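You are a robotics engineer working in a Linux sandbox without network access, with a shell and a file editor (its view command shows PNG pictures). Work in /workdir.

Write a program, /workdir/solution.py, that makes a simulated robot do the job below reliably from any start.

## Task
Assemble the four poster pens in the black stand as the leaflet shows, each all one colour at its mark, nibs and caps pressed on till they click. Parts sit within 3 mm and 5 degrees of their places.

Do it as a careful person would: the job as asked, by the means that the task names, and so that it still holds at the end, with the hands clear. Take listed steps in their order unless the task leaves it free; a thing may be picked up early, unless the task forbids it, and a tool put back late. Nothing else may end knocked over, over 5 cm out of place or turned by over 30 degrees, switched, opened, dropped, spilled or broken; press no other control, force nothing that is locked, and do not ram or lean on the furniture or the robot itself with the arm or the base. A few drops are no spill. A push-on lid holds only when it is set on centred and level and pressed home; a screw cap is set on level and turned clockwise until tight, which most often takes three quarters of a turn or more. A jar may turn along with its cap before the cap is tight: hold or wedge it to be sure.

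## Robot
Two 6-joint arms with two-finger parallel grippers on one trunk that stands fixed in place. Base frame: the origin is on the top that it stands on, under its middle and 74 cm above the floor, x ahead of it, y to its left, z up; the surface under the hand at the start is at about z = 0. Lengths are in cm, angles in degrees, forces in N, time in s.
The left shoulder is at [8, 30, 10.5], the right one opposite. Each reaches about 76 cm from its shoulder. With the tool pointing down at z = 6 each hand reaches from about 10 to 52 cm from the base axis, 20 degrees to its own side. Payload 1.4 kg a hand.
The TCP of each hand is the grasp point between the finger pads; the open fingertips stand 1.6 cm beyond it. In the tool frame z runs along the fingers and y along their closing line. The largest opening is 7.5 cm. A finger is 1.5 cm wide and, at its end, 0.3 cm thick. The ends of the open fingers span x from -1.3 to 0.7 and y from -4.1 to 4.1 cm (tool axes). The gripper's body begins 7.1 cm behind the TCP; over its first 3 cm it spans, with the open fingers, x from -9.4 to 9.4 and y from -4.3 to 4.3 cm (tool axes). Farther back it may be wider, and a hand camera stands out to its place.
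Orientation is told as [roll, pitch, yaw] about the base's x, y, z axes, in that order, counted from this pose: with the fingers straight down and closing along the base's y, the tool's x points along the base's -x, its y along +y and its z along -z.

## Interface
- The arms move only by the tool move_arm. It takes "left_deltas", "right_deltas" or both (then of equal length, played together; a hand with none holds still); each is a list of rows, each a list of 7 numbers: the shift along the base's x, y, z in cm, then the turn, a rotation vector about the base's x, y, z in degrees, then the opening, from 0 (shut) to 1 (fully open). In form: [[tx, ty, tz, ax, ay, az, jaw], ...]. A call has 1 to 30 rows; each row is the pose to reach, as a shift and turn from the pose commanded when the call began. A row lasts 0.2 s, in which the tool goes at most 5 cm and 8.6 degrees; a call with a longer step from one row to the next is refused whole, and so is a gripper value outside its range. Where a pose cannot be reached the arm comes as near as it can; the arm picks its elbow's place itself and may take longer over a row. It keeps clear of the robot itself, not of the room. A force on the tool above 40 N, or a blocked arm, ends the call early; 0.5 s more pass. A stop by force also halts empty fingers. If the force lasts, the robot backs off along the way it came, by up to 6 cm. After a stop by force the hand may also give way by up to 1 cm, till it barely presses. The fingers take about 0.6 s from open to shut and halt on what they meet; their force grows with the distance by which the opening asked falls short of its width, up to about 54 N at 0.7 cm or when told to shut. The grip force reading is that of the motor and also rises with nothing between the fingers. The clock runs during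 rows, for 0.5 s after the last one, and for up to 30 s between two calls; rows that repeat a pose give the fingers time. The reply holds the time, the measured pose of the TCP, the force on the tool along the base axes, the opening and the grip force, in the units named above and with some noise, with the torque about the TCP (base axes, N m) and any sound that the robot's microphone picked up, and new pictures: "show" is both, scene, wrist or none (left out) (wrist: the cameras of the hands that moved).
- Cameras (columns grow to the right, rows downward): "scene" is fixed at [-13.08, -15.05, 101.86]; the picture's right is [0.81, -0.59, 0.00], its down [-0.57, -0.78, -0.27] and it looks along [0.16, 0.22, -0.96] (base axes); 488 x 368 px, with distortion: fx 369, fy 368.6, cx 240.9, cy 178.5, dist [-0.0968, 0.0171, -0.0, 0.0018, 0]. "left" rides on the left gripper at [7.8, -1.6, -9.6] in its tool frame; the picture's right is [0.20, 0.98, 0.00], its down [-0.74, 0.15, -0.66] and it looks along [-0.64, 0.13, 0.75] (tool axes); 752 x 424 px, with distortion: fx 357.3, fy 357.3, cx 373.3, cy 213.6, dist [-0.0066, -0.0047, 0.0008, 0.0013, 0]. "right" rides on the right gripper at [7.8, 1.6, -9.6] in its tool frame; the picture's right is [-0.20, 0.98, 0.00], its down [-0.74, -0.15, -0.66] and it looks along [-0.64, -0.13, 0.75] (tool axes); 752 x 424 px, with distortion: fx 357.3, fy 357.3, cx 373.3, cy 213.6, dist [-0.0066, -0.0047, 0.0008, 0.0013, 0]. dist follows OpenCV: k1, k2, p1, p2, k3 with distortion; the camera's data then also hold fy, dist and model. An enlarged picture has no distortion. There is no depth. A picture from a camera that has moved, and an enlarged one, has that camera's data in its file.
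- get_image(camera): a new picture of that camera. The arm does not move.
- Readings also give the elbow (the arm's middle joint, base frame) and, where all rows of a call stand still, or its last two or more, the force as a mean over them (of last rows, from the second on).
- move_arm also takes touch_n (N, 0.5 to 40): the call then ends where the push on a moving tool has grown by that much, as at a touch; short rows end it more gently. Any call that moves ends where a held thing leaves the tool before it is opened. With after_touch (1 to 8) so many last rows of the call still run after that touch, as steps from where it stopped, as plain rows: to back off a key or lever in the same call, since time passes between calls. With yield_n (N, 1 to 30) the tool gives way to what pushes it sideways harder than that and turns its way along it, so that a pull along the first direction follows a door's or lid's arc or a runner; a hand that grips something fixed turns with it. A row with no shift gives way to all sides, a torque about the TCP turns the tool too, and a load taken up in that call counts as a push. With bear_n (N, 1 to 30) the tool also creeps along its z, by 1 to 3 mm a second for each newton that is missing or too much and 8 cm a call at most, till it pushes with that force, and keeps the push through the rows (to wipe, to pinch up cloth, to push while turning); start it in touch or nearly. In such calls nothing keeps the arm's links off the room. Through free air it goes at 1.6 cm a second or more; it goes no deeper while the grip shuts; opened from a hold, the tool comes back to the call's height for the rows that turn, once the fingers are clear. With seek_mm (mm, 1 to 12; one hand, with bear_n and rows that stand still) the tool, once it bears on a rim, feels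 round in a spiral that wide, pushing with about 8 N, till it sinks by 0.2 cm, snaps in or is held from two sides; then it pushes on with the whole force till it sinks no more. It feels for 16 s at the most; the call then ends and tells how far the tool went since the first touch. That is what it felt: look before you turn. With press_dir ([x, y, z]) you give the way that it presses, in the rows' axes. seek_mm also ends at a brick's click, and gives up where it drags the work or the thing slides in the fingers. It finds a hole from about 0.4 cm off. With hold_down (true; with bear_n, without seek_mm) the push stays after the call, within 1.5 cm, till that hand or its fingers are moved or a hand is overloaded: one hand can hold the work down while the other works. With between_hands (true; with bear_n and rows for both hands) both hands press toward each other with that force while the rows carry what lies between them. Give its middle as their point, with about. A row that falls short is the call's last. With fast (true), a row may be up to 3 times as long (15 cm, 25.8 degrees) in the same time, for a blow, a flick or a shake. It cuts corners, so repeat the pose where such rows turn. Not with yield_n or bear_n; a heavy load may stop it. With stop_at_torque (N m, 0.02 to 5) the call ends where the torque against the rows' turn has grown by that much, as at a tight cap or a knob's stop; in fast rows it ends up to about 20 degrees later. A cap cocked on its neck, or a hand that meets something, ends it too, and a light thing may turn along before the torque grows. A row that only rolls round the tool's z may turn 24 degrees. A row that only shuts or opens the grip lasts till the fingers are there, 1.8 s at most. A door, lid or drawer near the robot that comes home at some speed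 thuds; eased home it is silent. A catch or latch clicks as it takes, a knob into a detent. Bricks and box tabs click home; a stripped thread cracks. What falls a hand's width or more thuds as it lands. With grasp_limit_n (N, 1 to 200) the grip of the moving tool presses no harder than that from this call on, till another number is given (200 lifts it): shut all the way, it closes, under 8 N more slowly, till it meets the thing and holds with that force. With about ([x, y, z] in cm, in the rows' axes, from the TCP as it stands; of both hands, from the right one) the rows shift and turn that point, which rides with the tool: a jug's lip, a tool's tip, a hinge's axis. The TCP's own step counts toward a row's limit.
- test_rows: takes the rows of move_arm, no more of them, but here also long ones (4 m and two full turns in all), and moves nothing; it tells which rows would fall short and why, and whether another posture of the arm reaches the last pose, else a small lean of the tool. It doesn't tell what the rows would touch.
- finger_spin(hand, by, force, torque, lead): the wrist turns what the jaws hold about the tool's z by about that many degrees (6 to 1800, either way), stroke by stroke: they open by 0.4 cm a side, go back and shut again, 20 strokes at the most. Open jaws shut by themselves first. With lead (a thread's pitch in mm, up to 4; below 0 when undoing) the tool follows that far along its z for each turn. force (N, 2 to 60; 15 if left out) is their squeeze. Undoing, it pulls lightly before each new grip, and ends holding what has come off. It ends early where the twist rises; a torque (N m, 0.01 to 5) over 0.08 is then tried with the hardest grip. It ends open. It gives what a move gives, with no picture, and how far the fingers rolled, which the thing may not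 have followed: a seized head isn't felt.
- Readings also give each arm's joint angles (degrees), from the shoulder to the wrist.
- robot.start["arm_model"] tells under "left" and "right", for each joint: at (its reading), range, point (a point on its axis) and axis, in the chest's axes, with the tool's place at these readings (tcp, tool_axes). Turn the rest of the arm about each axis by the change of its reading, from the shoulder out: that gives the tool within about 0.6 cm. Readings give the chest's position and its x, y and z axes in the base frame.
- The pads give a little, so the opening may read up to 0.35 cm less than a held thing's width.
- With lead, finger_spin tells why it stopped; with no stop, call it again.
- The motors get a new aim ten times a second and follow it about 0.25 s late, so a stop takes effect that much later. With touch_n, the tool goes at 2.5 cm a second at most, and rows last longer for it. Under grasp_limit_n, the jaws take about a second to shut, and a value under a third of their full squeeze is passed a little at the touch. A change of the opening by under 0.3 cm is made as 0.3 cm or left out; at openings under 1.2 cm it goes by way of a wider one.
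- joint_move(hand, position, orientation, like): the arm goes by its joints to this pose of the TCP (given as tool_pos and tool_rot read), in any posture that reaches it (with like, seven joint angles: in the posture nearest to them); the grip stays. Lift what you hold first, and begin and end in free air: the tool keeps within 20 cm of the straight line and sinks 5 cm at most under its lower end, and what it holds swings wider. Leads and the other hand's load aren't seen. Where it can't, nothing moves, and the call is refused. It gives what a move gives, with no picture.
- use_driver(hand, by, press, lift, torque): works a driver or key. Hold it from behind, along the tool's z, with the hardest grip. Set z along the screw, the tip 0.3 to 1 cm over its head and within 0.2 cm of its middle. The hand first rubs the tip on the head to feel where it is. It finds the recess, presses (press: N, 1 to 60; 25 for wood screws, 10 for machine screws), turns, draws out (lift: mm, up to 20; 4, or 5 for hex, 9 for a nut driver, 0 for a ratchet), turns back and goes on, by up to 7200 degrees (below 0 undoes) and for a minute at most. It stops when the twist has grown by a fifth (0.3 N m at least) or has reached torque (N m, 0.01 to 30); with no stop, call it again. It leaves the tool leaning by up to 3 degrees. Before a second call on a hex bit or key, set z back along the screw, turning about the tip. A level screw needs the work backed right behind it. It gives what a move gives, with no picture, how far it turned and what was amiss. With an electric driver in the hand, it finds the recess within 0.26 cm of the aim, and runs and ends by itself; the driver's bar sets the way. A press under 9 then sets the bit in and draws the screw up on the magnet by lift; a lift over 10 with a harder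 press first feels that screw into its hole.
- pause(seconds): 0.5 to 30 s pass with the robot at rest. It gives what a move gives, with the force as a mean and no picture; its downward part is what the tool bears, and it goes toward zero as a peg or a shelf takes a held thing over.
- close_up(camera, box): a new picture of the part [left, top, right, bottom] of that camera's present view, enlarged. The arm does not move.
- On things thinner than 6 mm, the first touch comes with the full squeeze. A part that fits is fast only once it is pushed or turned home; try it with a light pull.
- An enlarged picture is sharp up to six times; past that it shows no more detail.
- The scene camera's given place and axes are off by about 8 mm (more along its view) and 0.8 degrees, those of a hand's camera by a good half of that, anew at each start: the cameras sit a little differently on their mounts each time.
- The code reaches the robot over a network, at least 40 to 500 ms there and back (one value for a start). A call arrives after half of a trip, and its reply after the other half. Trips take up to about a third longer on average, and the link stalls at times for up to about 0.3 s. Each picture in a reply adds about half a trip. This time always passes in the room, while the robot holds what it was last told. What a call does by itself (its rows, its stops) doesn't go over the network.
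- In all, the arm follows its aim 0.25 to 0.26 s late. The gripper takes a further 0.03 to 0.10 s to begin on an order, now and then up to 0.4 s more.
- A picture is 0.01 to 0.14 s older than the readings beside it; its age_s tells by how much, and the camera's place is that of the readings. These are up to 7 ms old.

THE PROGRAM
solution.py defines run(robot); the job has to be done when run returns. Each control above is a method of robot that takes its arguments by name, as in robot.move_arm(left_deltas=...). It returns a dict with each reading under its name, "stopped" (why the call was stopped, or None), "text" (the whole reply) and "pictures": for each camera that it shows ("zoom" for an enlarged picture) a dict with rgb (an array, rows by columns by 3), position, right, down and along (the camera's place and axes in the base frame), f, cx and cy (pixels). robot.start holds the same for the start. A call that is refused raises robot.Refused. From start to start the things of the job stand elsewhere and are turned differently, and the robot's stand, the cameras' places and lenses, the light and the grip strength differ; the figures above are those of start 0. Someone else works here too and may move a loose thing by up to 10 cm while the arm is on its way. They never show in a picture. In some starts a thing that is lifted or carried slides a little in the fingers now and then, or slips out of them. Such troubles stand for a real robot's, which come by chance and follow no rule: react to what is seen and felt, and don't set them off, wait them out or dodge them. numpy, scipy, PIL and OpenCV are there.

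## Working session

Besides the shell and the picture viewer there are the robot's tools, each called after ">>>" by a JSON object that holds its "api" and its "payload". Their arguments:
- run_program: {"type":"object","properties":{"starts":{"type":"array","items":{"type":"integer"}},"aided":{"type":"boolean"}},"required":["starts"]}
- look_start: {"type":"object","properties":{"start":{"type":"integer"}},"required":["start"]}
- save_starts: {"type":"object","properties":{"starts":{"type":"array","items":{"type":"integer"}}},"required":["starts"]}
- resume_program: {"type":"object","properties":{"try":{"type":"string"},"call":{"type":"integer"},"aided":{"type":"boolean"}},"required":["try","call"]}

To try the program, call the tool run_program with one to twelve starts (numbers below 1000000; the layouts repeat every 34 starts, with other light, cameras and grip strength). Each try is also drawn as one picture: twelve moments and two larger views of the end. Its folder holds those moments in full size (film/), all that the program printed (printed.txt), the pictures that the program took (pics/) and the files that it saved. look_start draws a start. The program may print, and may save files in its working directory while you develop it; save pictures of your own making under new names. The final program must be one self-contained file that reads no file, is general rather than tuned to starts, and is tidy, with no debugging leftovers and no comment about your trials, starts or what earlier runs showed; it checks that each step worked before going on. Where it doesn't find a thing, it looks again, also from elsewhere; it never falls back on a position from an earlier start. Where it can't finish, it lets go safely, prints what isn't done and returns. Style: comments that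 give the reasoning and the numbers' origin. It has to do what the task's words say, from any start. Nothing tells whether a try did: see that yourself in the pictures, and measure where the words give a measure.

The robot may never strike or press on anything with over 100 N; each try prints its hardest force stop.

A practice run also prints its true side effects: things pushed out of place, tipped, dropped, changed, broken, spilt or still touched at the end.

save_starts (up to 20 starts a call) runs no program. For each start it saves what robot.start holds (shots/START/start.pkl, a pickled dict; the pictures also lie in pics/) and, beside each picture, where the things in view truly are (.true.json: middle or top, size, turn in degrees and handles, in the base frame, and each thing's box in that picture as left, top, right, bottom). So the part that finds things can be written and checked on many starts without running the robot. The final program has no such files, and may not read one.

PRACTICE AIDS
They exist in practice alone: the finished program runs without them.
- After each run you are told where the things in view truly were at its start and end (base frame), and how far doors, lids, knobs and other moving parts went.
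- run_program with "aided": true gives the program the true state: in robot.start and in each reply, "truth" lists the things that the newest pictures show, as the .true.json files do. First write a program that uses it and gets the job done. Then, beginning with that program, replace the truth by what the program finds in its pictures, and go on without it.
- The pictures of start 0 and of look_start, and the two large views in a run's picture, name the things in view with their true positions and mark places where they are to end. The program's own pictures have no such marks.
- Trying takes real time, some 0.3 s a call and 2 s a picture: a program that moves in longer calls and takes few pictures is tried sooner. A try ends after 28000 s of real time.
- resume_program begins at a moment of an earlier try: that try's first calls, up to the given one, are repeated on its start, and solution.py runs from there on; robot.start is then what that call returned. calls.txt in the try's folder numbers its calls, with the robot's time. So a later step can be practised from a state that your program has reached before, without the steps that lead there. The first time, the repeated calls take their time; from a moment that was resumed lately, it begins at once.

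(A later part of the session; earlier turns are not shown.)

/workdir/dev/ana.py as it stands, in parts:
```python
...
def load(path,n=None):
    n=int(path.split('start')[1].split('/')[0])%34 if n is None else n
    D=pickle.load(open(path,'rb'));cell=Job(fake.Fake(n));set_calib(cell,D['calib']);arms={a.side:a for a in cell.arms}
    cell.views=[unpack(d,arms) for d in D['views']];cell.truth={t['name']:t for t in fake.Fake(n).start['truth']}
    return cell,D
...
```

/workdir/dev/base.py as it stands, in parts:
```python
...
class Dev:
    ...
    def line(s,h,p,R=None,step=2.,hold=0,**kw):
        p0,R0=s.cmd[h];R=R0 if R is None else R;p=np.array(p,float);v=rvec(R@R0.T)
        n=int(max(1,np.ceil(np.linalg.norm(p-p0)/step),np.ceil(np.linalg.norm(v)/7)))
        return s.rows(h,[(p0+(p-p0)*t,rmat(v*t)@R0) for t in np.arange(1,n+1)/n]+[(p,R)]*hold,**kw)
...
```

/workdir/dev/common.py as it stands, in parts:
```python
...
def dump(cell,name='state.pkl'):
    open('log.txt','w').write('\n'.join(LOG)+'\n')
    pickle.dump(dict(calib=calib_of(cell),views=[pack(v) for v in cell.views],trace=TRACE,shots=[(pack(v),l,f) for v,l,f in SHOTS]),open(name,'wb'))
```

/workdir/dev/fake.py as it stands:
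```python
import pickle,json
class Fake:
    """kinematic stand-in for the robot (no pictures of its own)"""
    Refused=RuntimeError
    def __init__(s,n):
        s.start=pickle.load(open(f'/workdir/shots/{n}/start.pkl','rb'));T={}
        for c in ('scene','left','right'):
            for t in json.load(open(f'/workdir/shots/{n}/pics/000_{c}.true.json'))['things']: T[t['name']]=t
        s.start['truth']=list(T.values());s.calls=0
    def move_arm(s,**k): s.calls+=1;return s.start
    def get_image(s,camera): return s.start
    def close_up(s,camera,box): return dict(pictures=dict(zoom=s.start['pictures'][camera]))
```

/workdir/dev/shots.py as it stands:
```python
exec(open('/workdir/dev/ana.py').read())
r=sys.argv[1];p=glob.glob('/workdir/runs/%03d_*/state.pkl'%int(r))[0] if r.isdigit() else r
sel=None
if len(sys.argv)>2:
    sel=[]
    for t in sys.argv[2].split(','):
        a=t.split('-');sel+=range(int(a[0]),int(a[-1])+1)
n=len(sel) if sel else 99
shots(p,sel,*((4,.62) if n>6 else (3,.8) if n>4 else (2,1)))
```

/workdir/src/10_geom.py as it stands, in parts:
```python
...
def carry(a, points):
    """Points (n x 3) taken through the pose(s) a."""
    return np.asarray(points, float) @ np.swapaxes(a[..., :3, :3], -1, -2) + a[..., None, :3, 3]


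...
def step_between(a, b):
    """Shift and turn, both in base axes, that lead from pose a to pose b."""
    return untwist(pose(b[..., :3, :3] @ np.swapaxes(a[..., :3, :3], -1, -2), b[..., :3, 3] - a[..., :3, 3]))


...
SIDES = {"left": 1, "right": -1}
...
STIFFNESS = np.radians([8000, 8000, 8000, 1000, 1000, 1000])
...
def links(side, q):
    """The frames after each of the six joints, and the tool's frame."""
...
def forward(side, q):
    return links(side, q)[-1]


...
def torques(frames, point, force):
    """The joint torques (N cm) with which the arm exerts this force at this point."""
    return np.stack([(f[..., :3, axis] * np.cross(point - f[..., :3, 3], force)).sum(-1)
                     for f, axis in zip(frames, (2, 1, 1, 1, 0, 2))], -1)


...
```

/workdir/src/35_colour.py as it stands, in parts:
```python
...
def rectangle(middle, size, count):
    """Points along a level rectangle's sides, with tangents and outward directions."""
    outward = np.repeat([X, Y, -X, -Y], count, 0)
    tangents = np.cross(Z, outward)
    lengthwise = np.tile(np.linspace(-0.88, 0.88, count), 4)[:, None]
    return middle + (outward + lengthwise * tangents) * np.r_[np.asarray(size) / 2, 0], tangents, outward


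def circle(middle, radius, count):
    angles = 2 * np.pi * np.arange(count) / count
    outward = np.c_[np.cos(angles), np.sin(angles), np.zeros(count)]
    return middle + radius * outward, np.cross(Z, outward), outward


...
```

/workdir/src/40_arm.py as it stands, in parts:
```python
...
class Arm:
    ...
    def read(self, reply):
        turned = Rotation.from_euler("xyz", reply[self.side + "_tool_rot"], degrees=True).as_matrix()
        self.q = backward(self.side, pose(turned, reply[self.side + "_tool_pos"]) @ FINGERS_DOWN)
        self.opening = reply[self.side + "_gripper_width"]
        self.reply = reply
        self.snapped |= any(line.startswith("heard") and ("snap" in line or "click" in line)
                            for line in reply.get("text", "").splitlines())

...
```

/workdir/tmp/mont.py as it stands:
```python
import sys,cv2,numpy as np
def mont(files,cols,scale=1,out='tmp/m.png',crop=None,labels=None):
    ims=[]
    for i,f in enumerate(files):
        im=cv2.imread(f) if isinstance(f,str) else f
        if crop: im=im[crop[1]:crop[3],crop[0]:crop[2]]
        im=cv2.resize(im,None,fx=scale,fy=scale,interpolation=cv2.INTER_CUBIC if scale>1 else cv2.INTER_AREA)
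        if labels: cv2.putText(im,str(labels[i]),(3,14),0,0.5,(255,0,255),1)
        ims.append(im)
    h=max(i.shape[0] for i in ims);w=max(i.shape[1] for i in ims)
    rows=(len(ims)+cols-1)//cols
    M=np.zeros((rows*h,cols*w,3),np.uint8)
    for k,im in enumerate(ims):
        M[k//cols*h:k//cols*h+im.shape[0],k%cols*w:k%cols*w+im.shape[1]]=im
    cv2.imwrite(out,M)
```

```bash
cd /workdir; cat > dev/brief.sh <<'EOF'
#!/bin/bash
# brief log of a run
sed -n '/SURVEYED/,$p' $1/log.txt | grep -v "^   miss\|rested\|^   moved\|^anchor\|^   off\|^near\|^pick\|^grip\|^press\|^held\|^target\|^check\|^inspect\|flip" | cut -c1-150 | uniq -c | sed 's/^ *1 //'
EOF
chmod +x dev/brief.sh; dev/brief.sh runs/021_start4; ls runs/021_start25; tail -5 runs/021_start25/calls.txt; cat runs/021_start25/printed.txt | tail
```

```text
SURVEYED 44 []
plan red barrel left lean 13 open 3.10 cost 0.34 0.34 [ 1.02 -0.    8.4 ]
in [ 0.02 -0.03  0.05] [0.0, -0.7, 1.0]
plan yellow barrel left lean 13 open 3.10 cost 0.24 0.29 [ 1.02 -0.    8.4 ]
in [0.03 0.05 0.07] [-0.1, -0.2, 0.2]
plan green barrel left lean 13 open 3.10 cost 0.35 0.40 [ 1.02 -0.    8.4 ]
in [-0.03 -0.06  0.1 ] [0.1, -0.8, -0.8]
plan blue barrel left lean 13 open 3.10 cost 0.26 0.27 [ 1.02 -0.    8.4 ]
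in [0.09 0.   0.17] [-0.9, 0.2, 0.9]
STAGE DONE barrel 470.1 270.5
plan red core left lean 19 open 2.46 cost 0.70 0.92 [ 1.47 -0.    7.15]
doubt #26 red core m0.36 f1.00 n34 [15.9  38.15  0.68] tilt 0.5
TROUBLE the red core is not where it was
plan yellow core left lean -11 open 2.46 cost 3.61 7.02 [-1.62 -0.    7.12]
doubt #27 yellow core m0.03 f1.00 n23 [15.94 28.23  0.69] tilt 0.3
TROUBLE the yellow core is not where it was
plan green core left lean 25 open 2.46 cost 0.97 0.98 [ 1.2  -0.    5.74]
in [ 0.04 -0.06  5.41] [0.0, 0.5, 0.7]
plan blue core left lean 7 open 2.46 cost 1.49 4.16 [ 0.87 -0.    7.21]
doubt #32 blue core m0.00 f0.00 n0 [15.88 33.41  0.6 ] tilt 0.4
TROUBLE the blue core is not where it was
seen #33 red core m0.94 f0.97 n79 [15.64 38.06  0.66] tilt 0.4
plan red core left lean 13 open 2.46 cost 0.49 1.34 [ 1.11 -0.    7.23]
in [-0.    0.08  3.92] [1.6, -1.8, 0.7]
seen #38 yellow core m0.94 f0.95 n63 [15.74 28.19  0.61] tilt 0.1
plan yellow core left lean -17 open 2.46 cost 3.98 5.33 [-1.86 -0.    7.08]
doubt #39 yellow core m0.62 f1.00 n43 [16.01 28.22  0.64] tilt 0.2
TROUBLE the yellow core needs another grip
seen #40 blue core m0.93 f0.96 n78 [15.56 33.19  0.74] tilt 0.4
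plan blue core left lean 7 open 2.46 cost 3.63 6.21 [ 0.87 -0.    7.21]
doubt #41 blue core m0.00 f0.00 n0 [15.49 33.17  0.6 ] tilt 0.4
TROUBLE the blue core is not where it was
plan yellow core left lean -17 open 2.46 cost 6.32 7.73 [-1.64 -0.    7.15]
doubt #42 yellow core m0.63 f1.00 n43 [16.01 28.22  0.64] tilt 0.2
TROUBLE the yellow core needs another grip
seen #43 blue core m0.71 f0.84 n51 [15.7  33.17  0.66] tilt 0.1
plan blue core left lean -17 open 2.46 cost 3.53 6.50 [-2.21  0.    6.98]
in [ 0.1  -0.02  3.84] [0.2, -0.4, 0.8]
plan yellow core left lean -17 open 2.46 cost 3.57 4.98 [-1.86  0.    7.08]
in [-0.03 -0.07  3.9 ] [0.6, -0.1, -1.2]
STAGE DONE core 788.5 270.5
plan red nib right lean 19 open 2.66 cost 1.45 2.37 [ 0.74 -0.    2.84]
doubt #54 red nib m0.55 f0.64 n132 [21.58  4.74 10.28] tilt 0.5
      9 blocked
TROUBLE the red nib does not go in
      2 blocked
in [ 0.06 -0.03  0.26] [-0.1, 1.0, 0.9]
  TEXT heard: snap
plan yellow nib left lean 13 open 2.66 cost 1.72 2.03 [ 0.6  -0.    2.85]
in [-0.05 -0.02  0.16] [0.9, -0.9, -0.4]
  TEXT heard: snap
plan green nib left lean 13 open 2.66 cost 1.48 1.49 [ 0.6  -0.    2.85]
in [ 0.03 -0.02  0.4 ] [0.0, -1.6, -0.5]
  TEXT heard: snap
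plan blue nib left lean -77 open 2.21 cost 8.94 11.76 [-2.47  0.    1.74]
      2 TROUBLE the left arm found no free way
put down blue nib [10.    3.98  1.36] [ 0.    0.99 -0.16] 5.85
plan blue nib left lean -59 open 2.66 cost 4.10 4.76 [-1.88  0.    2.24]
  TEXT left hand out of reach, approached as far as the arm can: row 1 (row 1: the arm would meet the robot's body; short by 0.5 cm and 0.0 degrees)
STOP ["left hand out of reach, approached as far as the arm can: row 1 (row 1: the arm would meet the robot's body; short by 0.5 cm and 0.0 degrees)"]
TROUBLE the left arm was stopped
plan blue nib left lean -59 open 2.66 cost 6.22 6.88 [-1.8   0.    2.33]
resync [ 0.01  0.    0.38 -0.22 -0.11 -0.1 ]
  TEXT left hand out of reach, approached as far as the arm can: row 1 (row 1: the arm would meet the robot's body; short by 0.5 cm and 0.0 degrees)
STOP ["left hand out of reach, approached as far as the arm can: row 1 (row 1: the arm would meet the robot's body; short by 0.5 cm and 0.0 degrees)"]
TROUBLE the left arm was stopped
plan blue nib left lean -59 open 2.66 cost 7.72 8.39 [-1.8   0.    2.33]
resync [ 0.09 -0.08  0.37 -0.34 -0.15  0.01]
  TEXT left hand out of reach, approached as far as the arm can: row 1 (row 1: the arm would meet the robot's body; short by 0.4 cm and 0.0 degrees)
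STOP ["left hand out of reach, approached as far as the arm can: row 1 (row 1: the arm would meet the robot's body; short by 0.4 cm and 0.0 degrees)"]
TROUBLE the left arm was stopped
plan blue nib left lean -59 open 2.66 cost 9.22 9.91 [-1.8   0.    2.33]
resync [-0.06  0.24  0.26 -0.25  0.06  0.  ]
  TEXT left hand out of reach, approached as far as the arm can: row 1 (row 1: the arm would meet the robot's body; short by 0.5 cm and 0.0 degrees)
STOP ["left hand out of reach, approached as far as the arm can: row 1 (row 1: the arm would meet the robot's body; short by 0.5 cm and 0.0 degrees)"]
TROUBLE the left arm was stopped
STAGE DONE nib 1250.2 1008.0
plan red cap left lean 19 open 3.25 cost 0.68 0.84 [ 0.84 -0.    3.11]
resync [ 0.16 -0.3   0.25 -0.22  0.18  0.14]
in [-0.03 -0.01  0.41] [1.2, 0.4, 0.4]
  TEXT heard: snap
plan yellow cap left lean 25 open 3.25 cost 1.36 1.51 [ 1.12 -0.    3.01]
in [-0.   -0.05  0.25] [0.1, 0.6, 0.8]
  TEXT heard: snap
plan green cap right lean 79 open 3.25 cost 2.56 7.31 [2.15 0.   1.47]
TROUBLE the green cap needs another grip
plan green cap right lean 49 open 3.25 cost 1.75 4.47 [1.51 0.   2.84]
TROUBLE the green cap needs another grip
plan green cap left lean -65 open 3.25 cost 6.42 8.26 [-2.49  0.    2.03]
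in [-0.02 -0.04  0.29] [-1.2, 0.4, 0.8]
plan green cap left lean 19 open 3.25 cost 0.37 0.37 [0.84 0.   3.11]
  TEXT heard: snap
STAGE DONE cap 1559.8 1449.4
barrel.pkl
calls.txt
core.pkl
film
film.png
pics
printed.txt
solution.py
survey.pkl
523 845.8 s move_arm
524 847.1 s move_arm
525 850.3 s move_arm
526 850.5 s get_image
527 851.5 s close_up
```

```bash
cd /workdir; ls -la --time-style=full-iso runs/021_start25 runs/021_start4 runs/021_start7 | cut -c24-; ls runs/021_start25/pics | wc -l; cat runs/021_start25/printed.txt; du -sh runs; df -h . | tail -1; free -m
```

```text
nt    4096 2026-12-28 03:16:26.786617512 +0000 .
nt    4096 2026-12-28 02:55:41.190673450 +0000 ..
nt    4811 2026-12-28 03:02:17.422602273 +0000 barrel.pkl
nt   10990 1970-01-01 00:00:00.000000000 +0000 calls.txt
nt    4819 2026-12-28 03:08:10.956226710 +0000 core.pkl
nt    4096 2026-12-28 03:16:26.686617516 +0000 film
nt 1251353 1970-01-01 00:00:00.000000000 +0000 film.png
nt   12288 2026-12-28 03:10:41.456089241 +0000 pics
nt       0 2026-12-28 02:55:41.529872627 +0000 printed.txt
nt  115072 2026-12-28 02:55:41.196668535 +0000 solution.py
nt    4801 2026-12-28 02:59:11.911895000 +0000 survey.pkl



nt     4096 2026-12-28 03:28:32.590584917 +0000 .
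nt     4096 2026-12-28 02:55:41.190673450 +0000 ..
nt     4811 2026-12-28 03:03:15.692561999 +0000 barrel.pkl
nt    17623 1970-01-01 00:00:00.000000000 +0000 calls.txt
nt     4831 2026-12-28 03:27:58.390869901 +0000 cap.pkl
nt     4819 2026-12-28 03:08:29.250275105 +0000 core.pkl
nt     4096 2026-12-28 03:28:32.486584921 +0000 film
nt  1268949 1970-01-01 00:00:00.000000000 +0000 film.png
nt    31253 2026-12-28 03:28:03.695166299 +0000 log.txt
nt     4825 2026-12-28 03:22:17.990582185 +0000 nib.pkl
nt    20480 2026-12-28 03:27:58.134586464 +0000 pics
nt       63 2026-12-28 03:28:03.690586214 +0000 printed.txt
nt   115072 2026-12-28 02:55:39.631886475 +0000 solution.py
nt 52138558 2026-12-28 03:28:05.598586129 +0000 state.pkl
nt     4801 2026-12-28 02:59:52.186126705 +0000 survey.pkl



nt     4096 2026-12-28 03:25:17.810593664 +0000 .
nt     4096 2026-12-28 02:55:41.190673450 +0000 ..
nt     4811 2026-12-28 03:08:26.850707171 +0000 barrel.pkl
nt    14153 1970-01-01 00:00:00.000000000 +0000 calls.txt
nt     4819 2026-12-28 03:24:30.158529482 +0000 cap.pkl
nt     4815 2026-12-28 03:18:15.126612646 +0000 core.pkl
nt     4096 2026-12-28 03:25:17.654593671 +0000 film
nt  1262535 1970-01-01 00:00:00.000000000 +0000 film.png
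nt    21689 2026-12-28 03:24:46.199551564 +0000 log.txt
nt     4819 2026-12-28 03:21:03.809994745 +0000 nib.pkl
nt    20480 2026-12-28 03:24:13.554596550 +0000 pics
nt      145 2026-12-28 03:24:46.194595084 +0000 printed.txt
nt   115072 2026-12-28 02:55:41.064728977 +0000 solution.py
nt 52406130 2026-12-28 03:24:48.258594991 +0000 state.pkl
nt     4642 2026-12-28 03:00:19.304495343 +0000 survey.pkl
340
1.1G	runs
/dev/vda        252G  2.6G   79G   4% /
               total        used        free      shared  buff/cache   available
Mem:            3987         375        3469          13         375        3611
Swap:              0           0           0
```

```bash
cd /workdir; dev/brief.sh runs/021_start7 | cut -c1-110 | sed -n '/STAGE DONE barrel/,$p'
```

```text
STAGE DONE barrel 718.9 649.6
plan red core left lean 19 open 2.46 cost 0.65 1.32 [ 1.47 -0.    7.15]
doubt #37 red core m0.07 f1.00 n24 [15.75 38.38  0.75] tilt 0.2
TROUBLE the red core is not where it was
plan yellow core left lean 7 open 2.46 cost 2.06 5.42 [0.87 0.   7.21]
doubt #38 yellow core m0.00 f1.00 n13 [16.75 28.79  0.81] tilt 0.2
TROUBLE the yellow core is not where it was
plan blue core left lean 7 open 2.46 cost 1.78 4.77 [0.87 0.   7.21]
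doubt #39 blue core m0.00 f0.00 n0 [16.15 33.34  0.6 ] tilt 0.3
TROUBLE the blue core is not where it was
plan green core None None
TROUBLE there is no grip for the green core
seen #40 red core m0.95 f0.97 n77 [15.53 38.31  0.6 ] tilt 0.4
plan red core left lean 13 open 2.46 cost 0.41 1.49 [1.11 0.   7.23]
in [0.02 0.   3.82] [-0.4, 0.5, -0.5]
seen #45 yellow core m0.97 f1.00 n78 [16.66 28.47  0.69] tilt 0.3
plan yellow core left lean 13 open 2.46 cost 2.93 4.06 [1.11 0.   7.23]
TROUBLE the yellow core needs another grip
plan green core None None
TROUBLE there is no grip for the green core
seen #47 blue core m0.94 f0.96 n79 [16.16 33.37  0.64] tilt 0.3
plan blue core left lean 13 open 2.46 cost 3.21 4.23 [1.11 0.   7.23]
doubt #48 blue core m0.00 f0.00 n0 [16.15 33.39  0.6 ] tilt 0.3
TROUBLE the blue core is not where it was
plan yellow core left lean 13 open 2.46 cost 3.58 4.72 [1.11 0.   7.23]
doubt #49 yellow core m0.00 f0.00 n0 [16.8  28.54  0.6 ] tilt 0.1
TROUBLE the yellow core is not where it was
plan green core None None
TROUBLE there is no grip for the green core
seen #50 blue core m0.94 f0.96 n78 [16.26 33.41  0.69] tilt 0.1
plan blue core left lean -17 open 2.46 cost 2.52 5.37 [-2.21  0.    6.98]
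in [-0.04 -0.02  3.79] [-0.8, 0.2, 1.3]
seen #55 yellow core m0.96 f0.97 n78 [16.69 28.4   0.68] tilt 0.3
plan yellow core left lean 13 open 2.46 cost 4.69 5.84 [1.11 0.   7.23]
doubt #56 yellow core m0.00 f0.00 n0 [16.65 28.43  0.6 ] tilt 0.3
TROUBLE the yellow core is not where it was
plan green core None None
TROUBLE there is no grip for the green core
seen #57 yellow core m0.96 f0.97 n79 [16.7  28.44  0.66] tilt 0.3
plan yellow core left lean 13 open 2.46 cost 2.92 4.07 [1.11 0.   7.23]
TROUBLE the yellow core needs another grip
plan green core None None
TROUBLE there is no grip for the green core
STAGE DONE core 979.6 649.6
plan red nib left lean 25 open 2.66 cost 2.74 2.76 [1.   0.   2.76]
in [ 0.01 -0.05  0.31] [0.6, 0.0, -0.1]
  TEXT heard: snap
plan blue nib left lean 13 open 2.66 cost 1.95 2.07 [0.6  0.   2.85]
in [ 0.09 -0.06  0.31] [-0.6, 0.2, 0.0]
  TEXT heard: snap
STAGE DONE nib 1124.3 649.6
plan red cap right lean -53 open 3.25 cost 4.28 6.11 [-2.24  0.    2.16]
doubt #67 red cap m0.00 f0.01 n119 [21.36  4.88  1.53] tilt 75.0
TROUBLE the red cap is not where it was
plan blue cap right lean -41 open 3.25 cost 2.30 4.90 [-1.58 -0.    2.78]
TROUBLE the place for the blue cap is not where it was
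stand moved [ 0.01 -0.07  0.    0.    0.    0.07]
TROUBLE the place for the blue cap is not where it was
put down blue cap [ 22.  -34.    0.3] [ 0. -0.  1.] 1.09
stand moved [-0.07  0.02  0.    0.    0.    0.06]
plan blue cap right lean 31 open 3.25 cost 0.74 2.20 [1.29 0.   2.93]
doubt #71 blue cap m0.60 f0.62 n118 [ 21.95 -34.08   0.04] tilt 1.0
TROUBLE the blue cap needs another grip
seen #72 red cap m0.92 f0.96 n118 [24.33  4.17  1.17] tilt 90.1
plan red cap None None
TROUBLE there is no grip for the red cap
plan red cap None None
TROUBLE there is no grip for the red cap
plan blue cap None None
TROUBLE there is no grip for the blue cap
plan red cap None None
TROUBLE there is no grip for the red cap
plan blue cap None None
TROUBLE there is no grip for the blue cap
plan red cap None None
TROUBLE there is no grip for the red cap
plan blue cap None None
TROUBLE there is no grip for the blue cap
STAGE DONE cap 1142.6 1304.8
```

```bash
cd /workdir; dmesg 2>/dev/null | tail -3; python3 dev/shots.py runs/021_start4/state.pkl 26,27,32,39,54,55,56,57,58,59,60,61; grep -n -A42 "^plan red nib" runs/021_start4/log.txt | cut -c1-150 | grep -v "anchor\|blocked"
```

```text
265:plan red nib right lean 19 open 2.66 cost 1.45 2.37 [ 0.74 -0.    2.84]
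267-inspect #52 red nib m0.95 f0.99 n154 [ 15.84 -18.88   0.71] tilt 0.2
268-   rested [ 0.09 -0.05 -0.11]
269-pick open 2.66 cost 1.48
270-   miss (-1 -4 -8) (-2 4 0) (-5 2 1) (-2 3 -5)
271-grip 1.27 29.7 [ 0.03 -0.    0.04]
272-   miss (13 18 26) (2 -10 0) (2 0 5)
274-target #53 red barrel m0.90 f0.95 n341 [21.64  4.85  1.07] tilt 0.2
275-   moved [-0.01  0.13 -0.01  0.42  0.03 -0.  ]
276-held #53 red nib m0.63 f0.74 n130 [21.78  4.43 12.27] tilt 1.2
277-   moved in hand [-0.05 -0.02  0.05  0.04 -1.33  0.  ] off [ 0.15 -0.39  2.8 ]
278-   miss (-9 -16 -19) (-4 -16 -3) (5 6 35)
279-target #54 red barrel m0.93 f0.97 n133 [21.67  4.91  1.09] tilt 0.1
280-   moved [ 0.04  0.07  0.02 -0.07  0.1  -0.  ]
281-doubt #54 red nib m0.55 f0.64 n132 [21.58  4.74 10.28] tilt 0.5
282-held #54 red nib m0.63 f0.76 n130 [21.52  4.66 10.55] tilt 5.0
283-   moved in hand [-0.11  0.02  0.28 -0.38 -5.55 -0.06] off [-0.16 -0.24  1.07]
284-   miss (4 -7 -31) (-2 -12 -27)
286-   miss (13 -4 -14) (-8 -1 -4) (6 -5 -7) (-12 -16 -29) (-4 -21 -23) (-8 -23 -42) (-12 -18 -41)
288-   miss (8 -4 -1) (-2 -9 -16) (-1 -11 -4) (-15 -23 -25) (-5 -14 -27)
290-   miss (1 -4 9) (6 7 4) (2 -1 -14)
291-target #55 red barrel m0.94 f0.99 n145 [21.77  4.79  1.1 ] tilt 0.2
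292-   moved [ 0.09 -0.12  0.01  0.06  0.1  -0.  ]
293-held #55 red nib m0.58 f0.71 n126 [21.66  4.91 10.77] tilt 0.2
294-   moved in hand [-0.    0.   -0.    0.07  0.1  -0.  ] off [-0.13  0.14  1.27]
295-   miss (0 -22 -25) (-3 -11 -27)
297-   miss (10 -5 -2) (-1 -7 -12) (-2 -10 -3) (-12 -11 -26) (-9 -13 -25)
299-   miss (1 -4 2) (-2 -2 -14) (7 6 24) (3 -7 0) (-1 1 -15) (-1 -2 -14) (-6 -12 -29) (-4 -8 -27)
301-   miss (-4 7 -7) (-8 -2 -25) (-3 -10 -3)
302-target #56 red barrel m0.95 f0.99 n141 [21.63  4.88  1.12] tilt 0.3
303-   moved [-0.14  0.09  0.02 -0.37 -0.01  0.  ]
304-held #56 red nib m0.59 f0.72 n125 [21.83  4.88 10.67] tilt 0.1
305-   moved in hand [ 0.01 -0.   -0.01 -0.02  0.15 -0.  ] off [ 0.18 -0.04  1.15]
306-   miss (-10 6 -23) (-11 -4 -42) (-10 -7 -40)
```

View /workdir/tmp/a.png

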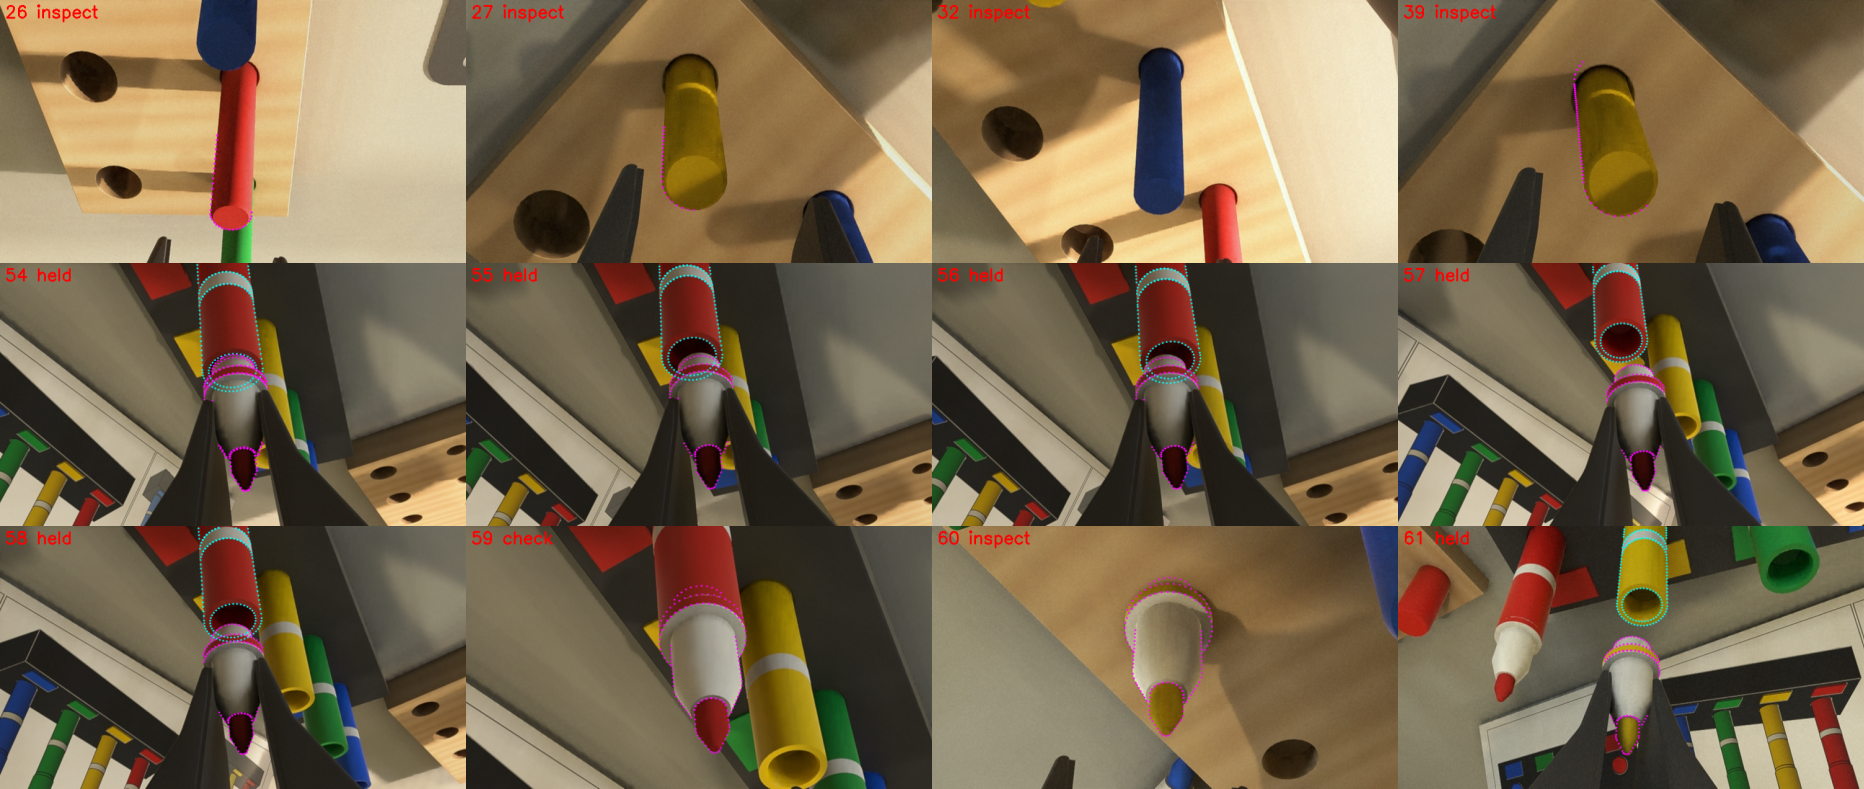

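```bash
cd /workdir; cat > tmp/t1.py <<'EOF'
exec(open('/workdir/dev/ana.py').read())
TR={}
for p in ['runs/021_start4','runs/021_start7','runs/020_start17']:
    TR[p]=pickle.load(open(p+'/state.pkl','rb'))['trace']
pickle.dump(TR,open('tmp/traces.pkl','wb'))
EOF
python3 tmp/t1.py; cat > tmp/t2.py <<'EOF'
exec(open('/workdir/dev/ana.py').read())
TR=pickle.load(open('tmp/traces.pkl','rb'))
W=300;im=np.full((W*4,W*6,3),255,np.uint8);row=0
for p,T in TR.items():
  for side in SIDES:
    t=[x for x in T if x[0]==side]
    if len(t)<60: continue
    c=np.array([x[1] for x in t]);q=np.array([x[2] for x in t]);F=np.array([x[5] for x in t])
    fr=links(side,q)
    G=np.stack([torques(fr,carry(fr[5],[[0,0,-6]])[:,0],Z),torques(fr,fr[3][:,:3,3],Z)*[1,1,1,0,0,0],torques(fr,fr[2][:,:3,3],Z)*[1,1,0,0,0,0],torques(fr,carry(fr[5],[[3,0,-6]])[:,0],Z)],-1)
    lead=c-q;dq=np.diff(q,axis=0,prepend=q[:1]);dc=np.diff(c,axis=0,prepend=c[:1])
    for j in range(6):
        A=np.c_[G[:,j]/STIFFNESS[j],np.ones(len(q)),np.tanh(dq[:,j]/.1)];w=np.ones(len(q))
        for _ in range(5):
            x=np.linalg.solve((A.T*w)@A+1e-4*np.eye(6),(A.T*w)@lead[:,j]);r=lead[:,j]-A@x;w=1/(1+(r/(2*np.median(abs(r))))**2)
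        e=lead[:,j]-A[:,:5]@x[:5]
        print(p[-8:],side,j,x.round(2),'res',np.median(abs(r)).round(3))
        if row<4:
          s=.5 if j<3 else 1.
          cv2.line(im,(j*W+W//2,row*W),(j*W+W//2,row*W+W),(200,200,200));cv2.line(im,(j*W,row*W+W//2),(j*W+W,row*W+W//2),(200,200,200));cv2.rectangle(im,(j*W,row*W),(j*W+W,row*W+W),0)
          for a,b in zip(dq[:,j],e): cv2.circle(im,(int(j*W+W/2+np.clip(np.arcsinh(a/.2)/5,-.98,.98)*W/2),int(row*W+W/2-np.clip(b/s/2,-.98,.98)*W/2)),2,(200,0,0),-1)
    row+=1
cv2.imwrite('tmp/a.png',im)
EOF
python3 tmp/t2.py
```

```text
1_start4 left 0 [ 0.    0.    0.    0.   -0.04  0.04] res 0.103
1_start4 left 1 [ 0.09  1.1   0.69 -1.97 -0.2   0.17] res 0.156
1_start4 left 2 [-1.61  1.61  0.    1.    0.16  0.26] res 0.156
1_start4 left 3 [ 0.45  0.    0.   -0.32 -0.    0.23] res 0.152
1_start4 left 4 [ 0.61  0.    0.   -0.13  0.01  0.1 ] res 0.13
1_start4 left 5 [ 0.    0.    0.   -1.41 -0.01  0.06] res 0.118
1_start4 right 0 [ 0.    0.    0.    0.   -0.12  0.08] res 0.088
1_start4 right 1 [-7.14  3.36 -6.2   8.42  0.97  0.12] res 0.222
1_start4 right 2 [ 14.83  -5.45   0.   -13.07  -0.65   0.25] res 0.204
1_start4 right 3 [ 0.36  0.    0.   -0.44 -0.14  0.17] res 0.194
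1_start4 right 4 [ 0.96  0.    0.   -0.35  0.03  0.07] res 0.117
1_start4 right 5 [ 0.    0.    0.   -2.1   0.09  0.08] res 0.117
1_start7 left 0 [ 0.    0.    0.    0.   -0.03  0.07] res 0.126
1_start7 left 1 [-7.57  3.27 -0.43  4.93  0.06  0.11] res 0.142
1_start7 left 2 [10.6  -1.67  0.   -8.51 -0.13  0.27] res 0.179
1_start7 left 3 [-0.69  0.    0.    0.7   0.2   0.25] res 0.165
1_start7 left 4 [0.42 0.   0.   0.09 0.05 0.12] res 0.149
1_start7 left 5 [ 0.    0.    0.   -2.11  0.03  0.09] res 0.13
1_start7 right 0 [0.   0.   0.   0.   0.02 0.14] res 0.084
1_start7 right 1 [-6.49  2.01 -1.2   4.38  0.06  0.13] res 0.09
1_start7 right 2 [-2.76  0.61  0.    2.52  0.02  0.25] res 0.119
1_start7 right 3 [-0.15  0.    0.   -0.06 -0.02  0.22] res 0.146
1_start7 right 4 [ 0.24  0.    0.    0.13 -0.06  0.19] res 0.137
1_start7 right 5 [-0.    0.    0.    0.12 -0.01  0.16] res 0.14
_start17 left 0 [ 0.    0.    0.    0.   -0.    0.03] res 0.235
_start17 left 1 [-1.48  0.13 -2.08  4.66  0.7   0.08] res 0.213
_start17 left 2 [ 7.84  7.38  0.   -3.27  2.1   0.27] res 0.234
_start17 left 3 [ 0.47  0.    0.   -0.47 -0.06  0.22] res 0.213
_start17 left 4 [ 1.25  0.    0.   -0.58  0.03  0.08] res 0.133
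_start17 left 5 [-0.    0.    0.    5.88 -0.    0.1 ] res 0.263
```

View /workdir/tmp/a.png

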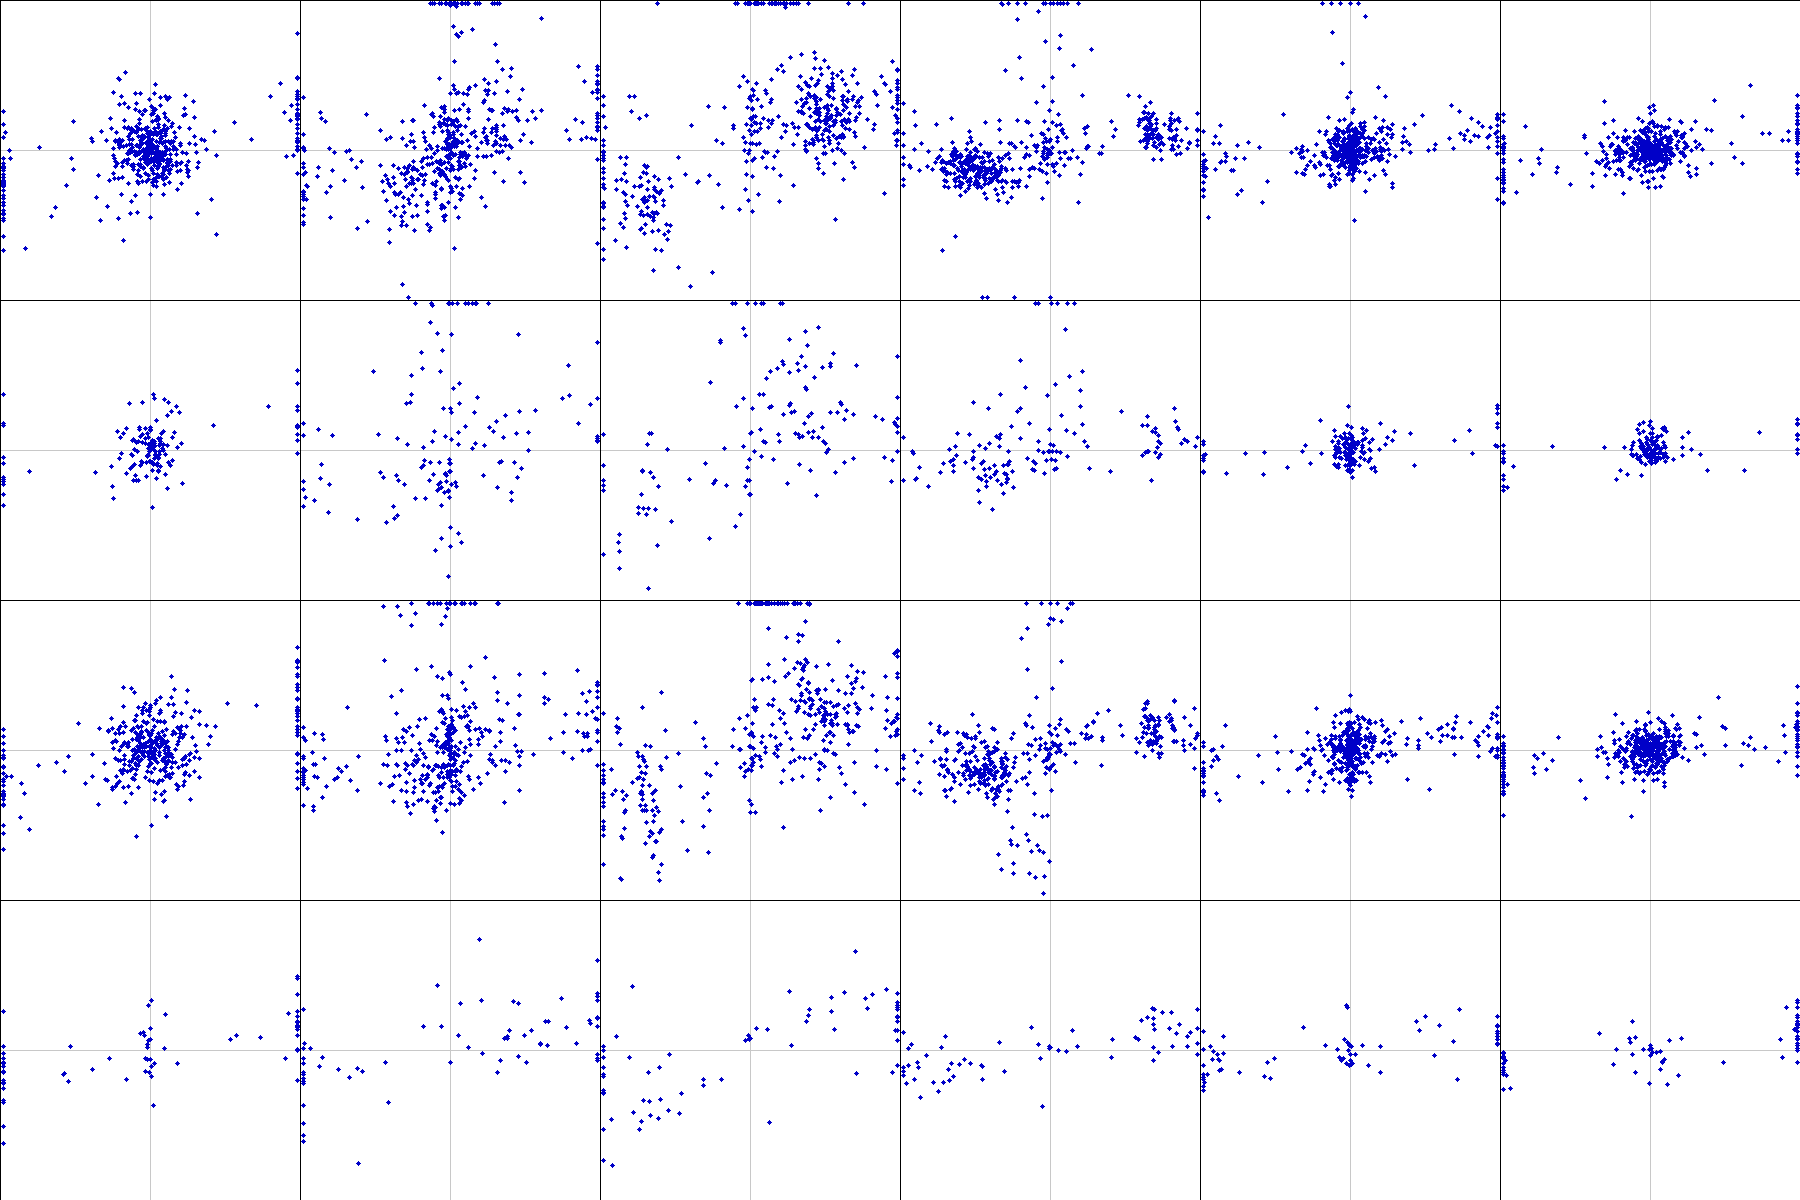

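```bash
cd /workdir; cat > tmp/t3.py <<'EOF'
exec(open('/workdir/dev/ana.py').read())
TR=pickle.load(open('tmp/traces.pkl','rb'))
for p,T in TR.items():
  for side in SIDES:
    t=[x for x in T if x[0]==side]
    if len(t)<100: continue
    c=np.array([x[1] for x in t]);q=np.array([x[2] for x in t]);F=np.array([x[5] for x in t])
    lead=c-q;dq=np.diff(q,axis=0,prepend=q[:1]);dc=np.diff(c,axis=0,prepend=c[:1])
    free=(abs(F).max(1)<2.5)
    still=(abs(dc).max(1)<1e-9)&free
    print(p,side,'still',still.sum(),dq[still].std(0).round(3))
    ok=free&np.roll(free,1)&np.roll(free,2)&(abs(dc).max(1)<8)&(abs(np.roll(dc,1,0)).max(1)<8)&~still
    for j in range(6):
        h=lambda d:np.tanh(d/.3)
        A=np.c_[np.roll(lead[:,j],1),np.roll(lead[:,j],2),h(dc[:,j]),h(np.roll(dc[:,j],1)),h(np.roll(dc[:,j],2)),np.ones(len(q))][ok];y=lead[ok,j]
        x=np.linalg.lstsq(A,y,rcond=None)[0]
        print('  ',j,ok.sum(),x.round(2),'res %.3f'%(y-A@x).std(),'naive %.3f'%(y-A[:,0]).std(),'zero %.3f'%y.std())
T=TR['runs/021_start4']
for x in [x for x in T if x[0]=='left'][60:85]: print(x[1]-x[2],x[2],x[5])
EOF
python3 tmp/t3.py
```

```text
runs/021_start4 left still 56 [0.2  0.17 0.28 0.19 0.17 0.21]
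   0 269 [ 0.48  0.05  0.12  0.02  0.02 -0.02] res 0.113 naive 0.133 zero 0.158
   1 269 [ 0.37  0.05  0.25  0.01 -0.03  0.01] res 0.199 naive 0.289 zero 0.298
   2 269 [ 0.16  0.08  0.35  0.01 -0.15  0.  ] res 0.316 naive 0.494 zero 0.441
   3 269 [ 0.06  0.15  0.27  0.15 -0.27 -0.11] res 0.426 naive 0.640 zero 0.529
   4 269 [ 0.35  0.21  0.27  0.02 -0.01 -0.  ] res 0.117 naive 0.173 zero 0.204
   5 269 [ 0.48  0.08  0.2  -0.02 -0.01  0.  ] res 0.122 naive 0.165 zero 0.187
runs/021_start4 right still 10 [0.1  0.15 0.16 0.08 0.08 0.15]
   0 42 [ 0.01  0.45  0.28  0.09  0.02 -0.06] res 0.074 naive 0.119 zero 0.149
   1 42 [ 0.1   0.24  0.38 -0.09 -0.02 -0.05] res 0.172 naive 0.275 zero 0.293
   2 42 [ 0.19 -0.1   0.39 -0.08  0.01  0.08] res 0.244 naive 0.394 zero 0.372
   3 42 [ 0.15 -0.21  0.23  0.01 -0.02 -0.09] res 0.210 naive 0.316 zero 0.292
   4 42 [ 0.66  0.06  0.2  -0.01 -0.01  0.02] res 0.089 naive 0.120 zero 0.151
   5 42 [ 0.73  0.06  0.2  -0.02 -0.02  0.02] res 0.082 naive 0.114 zero 0.163
runs/021_start7 left still 31 [0.17 0.14 0.17 0.15 0.17 0.18]
   0 204 [ 0.59  0.01  0.07  0.04 -0.02 -0.  ] res 0.103 naive 0.123 zero 0.154
   1 204 [ 0.54  0.01  0.17 -0.02 -0.02 -0.04] res 0.133 naive 0.183 zero 0.212
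   2 204 [ 0.3   0.35  0.36 -0.09 -0.1  -0.09] res 0.194 naive 0.311 zero 0.373
   3 204 [ 0.47  0.19  0.29 -0.12 -0.06  0.04] res 0.171 naive 0.253 zero 0.321
   4 204 [ 0.76 -0.05  0.16 -0.01  0.01  0.  ] res 0.106 naive 0.135 zero 0.216
   5 204 [ 0.62  0.04  0.18  0.01 -0.03  0.  ] res 0.114 naive 0.150 zero 0.191
runs/020_start17 left still 23 [0.14 0.15 0.09 0.1  0.11 0.17]
   0 143 [ 0.83 -0.08  0.1  -0.03  0.    0.  ] res 0.234 naive 0.258 zero 0.385
   1 143 [ 0.66  0.12  0.15 -0.01 -0.07  0.02] res 0.179 naive 0.216 zero 0.306
   2 143 [ 0.48  0.24  0.39 -0.17 -0.07 -0.04] res 0.311 naive 0.444 zero 0.505
   3 143 [ 0.52  0.29  0.3  -0.08 -0.17 -0.06] res 0.267 naive 0.364 zero 0.465
   4 143 [ 0.78  0.01  0.12 -0.03 -0.03  0.02] res 0.122 naive 0.143 zero 0.212
   5 143 [ 0.73  0.08  0.16 -0.05  0.02 -0.01] res 0.227 naive 0.254 zero 0.410
[ 0.31  0.1   0.15 -0.13 -0.31 -0.27] [-53.63  -7.39 110.64  61.16   6.6   22.04] [0.1, 0.0, 0.7]
[ 0.03  0.14  0.32 -0.29 -0.08 -0.17] [-53.09  -7.37 111.28  60.63   6.12  21.73] [0.2, -0.9, 0.9]
[-0.18  0.19  0.05  0.    0.19  0.08] [-53.17  -7.36 112.39  59.51   6.11  21.71] [-0.1, -0.2, 0.0]
[-0.08  0.19  0.14 -0.03  0.16  0.04] [-53.48  -7.29 112.69  59.14   6.39  21.91] [1.2, 1.0, 1.0]
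[-0.01  0.28 -0.03  0.1   0.13 -0.02] [-53.46  -7.33 114.27  57.6    6.38  21.89] [1.0, 0.1, 1.1]
[ 0.06  0.41 -0.05  0.04  0.09 -0.09] [-53.47  -7.28 115.41  56.41   6.38  21.9 ] [0.5, -0.4, 0.4]
[-0.13  0.29 -0.   -0.01  0.17 -0.02] [-53.22  -6.92 116.6   55.02   6.27  21.77] [-0.1, -0.2, 0.2]
[-0.04  0.06  0.03  0.    0.05 -0.  ] [-53.21  -6.88 116.58  55.01   6.27  21.77] [0.2, 0.3, 0.1]
[ 0.1  -0.12 -0.28  0.21 -0.07 -0.07] [-53.34  -6.94 114.2   57.7    6.39  21.83] [-0.2, -0.1, 0.2]
[ 0.18 -0.35 -0.08  0.03 -0.08 -0.07] [-53.23  -6.9  107.99  63.83   6.27  21.72] [-0.7, 0.5, 0.0]
[0.19 0.11 0.25 0.03 0.03 0.12] [ -9.45 -31.29 123.96  73.74   7.95  31.91] [0.5, -0.3, 0.1]
[ 0.44  0.06  0.26 -0.1  -0.24 -0.34] [ -9.7  -31.24 123.95  73.87   8.23  32.37] [-0.2, 0.0, 0.4]
[ 0.4   0.05  0.24 -0.08 -0.07 -0.21] [ -9.66 -31.23 123.97  73.85   8.06  32.24] [-1.0, 0.9, -1.0]
[-0.08  0.2   0.31 -0.4   0.25  0.43] [ -8.76 -31.7  126.42  72.46   8.25  34.45] [0.2, -0.1, 0.6]
[-0.2   0.09  0.29 -0.4   0.19  0.25] [ -9.06 -31.89 129.98  69.1    8.63  35.23] [0.7, 0.6, 0.6]
[-0.25  0.07  0.19 -0.4   0.12  0.  ] [ -9.09 -32.25 133.47  65.97   8.63  35.25] [-0.2, -0.1, 0.7]
[-0.02  0.05  0.15 -0.25 -0.11 -0.11] [ -9.32 -32.23 133.51  65.82   8.86  35.36] [0.2, -0.1, 0.9]
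[-0.16  0.09 -0.5   0.3   0.    0.11] [ -9.23 -32.04 131.03  68.16   8.76  35.18] [-0.1, 0.3, -1.3]
[-0.34  0.15 -0.45  0.29  0.12  0.3 ] [ -9.23 -31.66 127.15  71.54   8.76  35.26] [-0.8, 0.1, -0.9]
[-0.34  0.08 -0.37  0.22  0.19  0.39] [ -9.44 -31.01 123.82  74.37   8.81  35.4 ] [-0.4, 0.8, -1.0]
[-0.25  0.41  0.27  0.1   0.12  0.07] [-44.65 -12.79 110.55  67.09   5.85  22.69] [0.5, -0.6, 0.2]
[-0.06 -0.2   0.33 -0.42  0.34 -0.23] [-44.21 -13.12 113.75  65.24   5.92  22.28] [-0.4, -0.2, -0.6]
[ 0.05 -0.36  0.37 -0.62  0.31 -0.27] [-44.13 -13.58 113.78  64.9    6.18  22.02] [-0.7, 0.0, -0.4]
[ 0.08 -0.2   0.4  -0.43  0.11 -0.23] [-44.06 -13.93 114.5   63.84   6.33  21.88] [0.2, -1.0, -0.8]
[ 0.01  0.02  0.11 -0.18 -0.06 -0.05] [-43.95 -14.02 115.41  63.22   6.29  21.7 ] [0.4, -0.1, 0.3]
```

```bash
cd /workdir; cat > tmp/t4.py <<'EOF'
exec(open('/workdir/dev/ana.py').read())
TR=pickle.load(open('tmp/traces.pkl','rb'))
T=TR['runs/021_start4'];side='left'
t=[x for x in T if x[0]==side]
c=np.array([x[1] for x in t]);q=np.array([x[2] for x in t])
dc=np.diff(c,axis=0,prepend=c[:1]);still=np.flatnonzero(abs(dc).max(1)<1e-9)[1:]
P=forward(side,q);d=step_between(P[still-1],P[still]);np.set_printoptions(precision=3)
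print(d[:14]);print(np.median(abs(d),0)*1.48)
EOF
python3 tmp/t4.py; ls runs/021_start4/pics | head -8; cat runs/021_start4/pics/$(ls runs/021_start4/pics | grep json | sed -n 30p); python3 - <<'EOF'
import pickle
s=pickle.load(open('/workdir/shots/4/start.pkl','rb'))
print({k:v for k,v in s.items() if k.startswith('left')}); print({k:v for k,v in s['pictures']['left'].items() if k!='rgb'})
EOF
```

```text
[[ 0.     0.     0.     0.     0.     0.   ]
 [ 0.     0.01   0.    -0.    -0.    -0.   ]
 [-0.03   0.    -0.05   0.12  -0.16   0.1  ]
 [-0.     0.01  -0.08  -0.138  0.01   0.273]
 [-0.03  -0.03  -0.01  -0.088  0.047  0.   ]
 [ 0.01   0.03   0.    -0.     0.     0.2  ]
 [ 0.04   0.02  -0.12   0.    -0.    -0.2  ]
 [-0.03  -0.01  -0.01   0.176  0.077  0.254]
 [-0.01  -0.03  -0.01  -0.128  0.053 -0.127]
 [ 0.05  -0.01  -0.02   0.177 -0.134 -0.073]
 [-0.05  -0.05  -0.02   0.084  0.172  0.256]
 [-0.05   0.1   -0.01  -0.09   0.044  0.1  ]
 [ 0.01  -0.01  -0.     0.043  0.086 -0.072]
 [ 0.03  -0.01   0.    -0.048 -0.179  0.525]]
[0.044 0.03  0.059 0.143 0.142 0.148]
000_left.json
000_left.png
000_right.json
000_right.png
000_scene.json
000_scene.png
001_left.json
001_left.png
{"position": [27.43, 43.04, 29.25], "right": [-0.2679, -0.9634, 0.0027], "down": [-0.9018, 0.2518, 0.3515], "along": [-0.3393, 0.0917, -0.9362], "f": 357.3, "cx": 373.3, "cy": 213.6, "fy": 357.3, "dist": [-0.0066, -0.0047, 0.0008, 0.0013, 0], "model": "radial", "age_s": 0.048}{'left_tool_pos': [30.55, 29.66, 11.85], 'left_tool_rot': [-0.3, 0.3, -0.1], 'left_ft_force': [-0.3, 0.5, -0.7], 'left_ft_torque': [-0.01, -0.01, -0.02], 'left_gripper_width': 7.51, 'left_gripper_force': 0.1, 'left_joint angles': [0.5, 4.1, 0.0, 101.9, 74.3, 89.7, 0.4], 'left_elbow': [9.88, 30.01, 36.8]}
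{'position': array([22.7 , 28.07, 21.54]), 'right': array([-0.2016,  0.9795, -0.0044]), 'down': array([0.7411, 0.1555, 0.6531]), 'along': array([ 0.6404,  0.1284, -0.7572]), 'f': 357.3, 'cx': 373.3, 'cy': 213.6, 'fy': 357.3, 'dist': array([-0.0066, -0.0047,  0.0008,  0.0013,  0.    ]), 'model': 'radial', 'age_s': 0.047}
```

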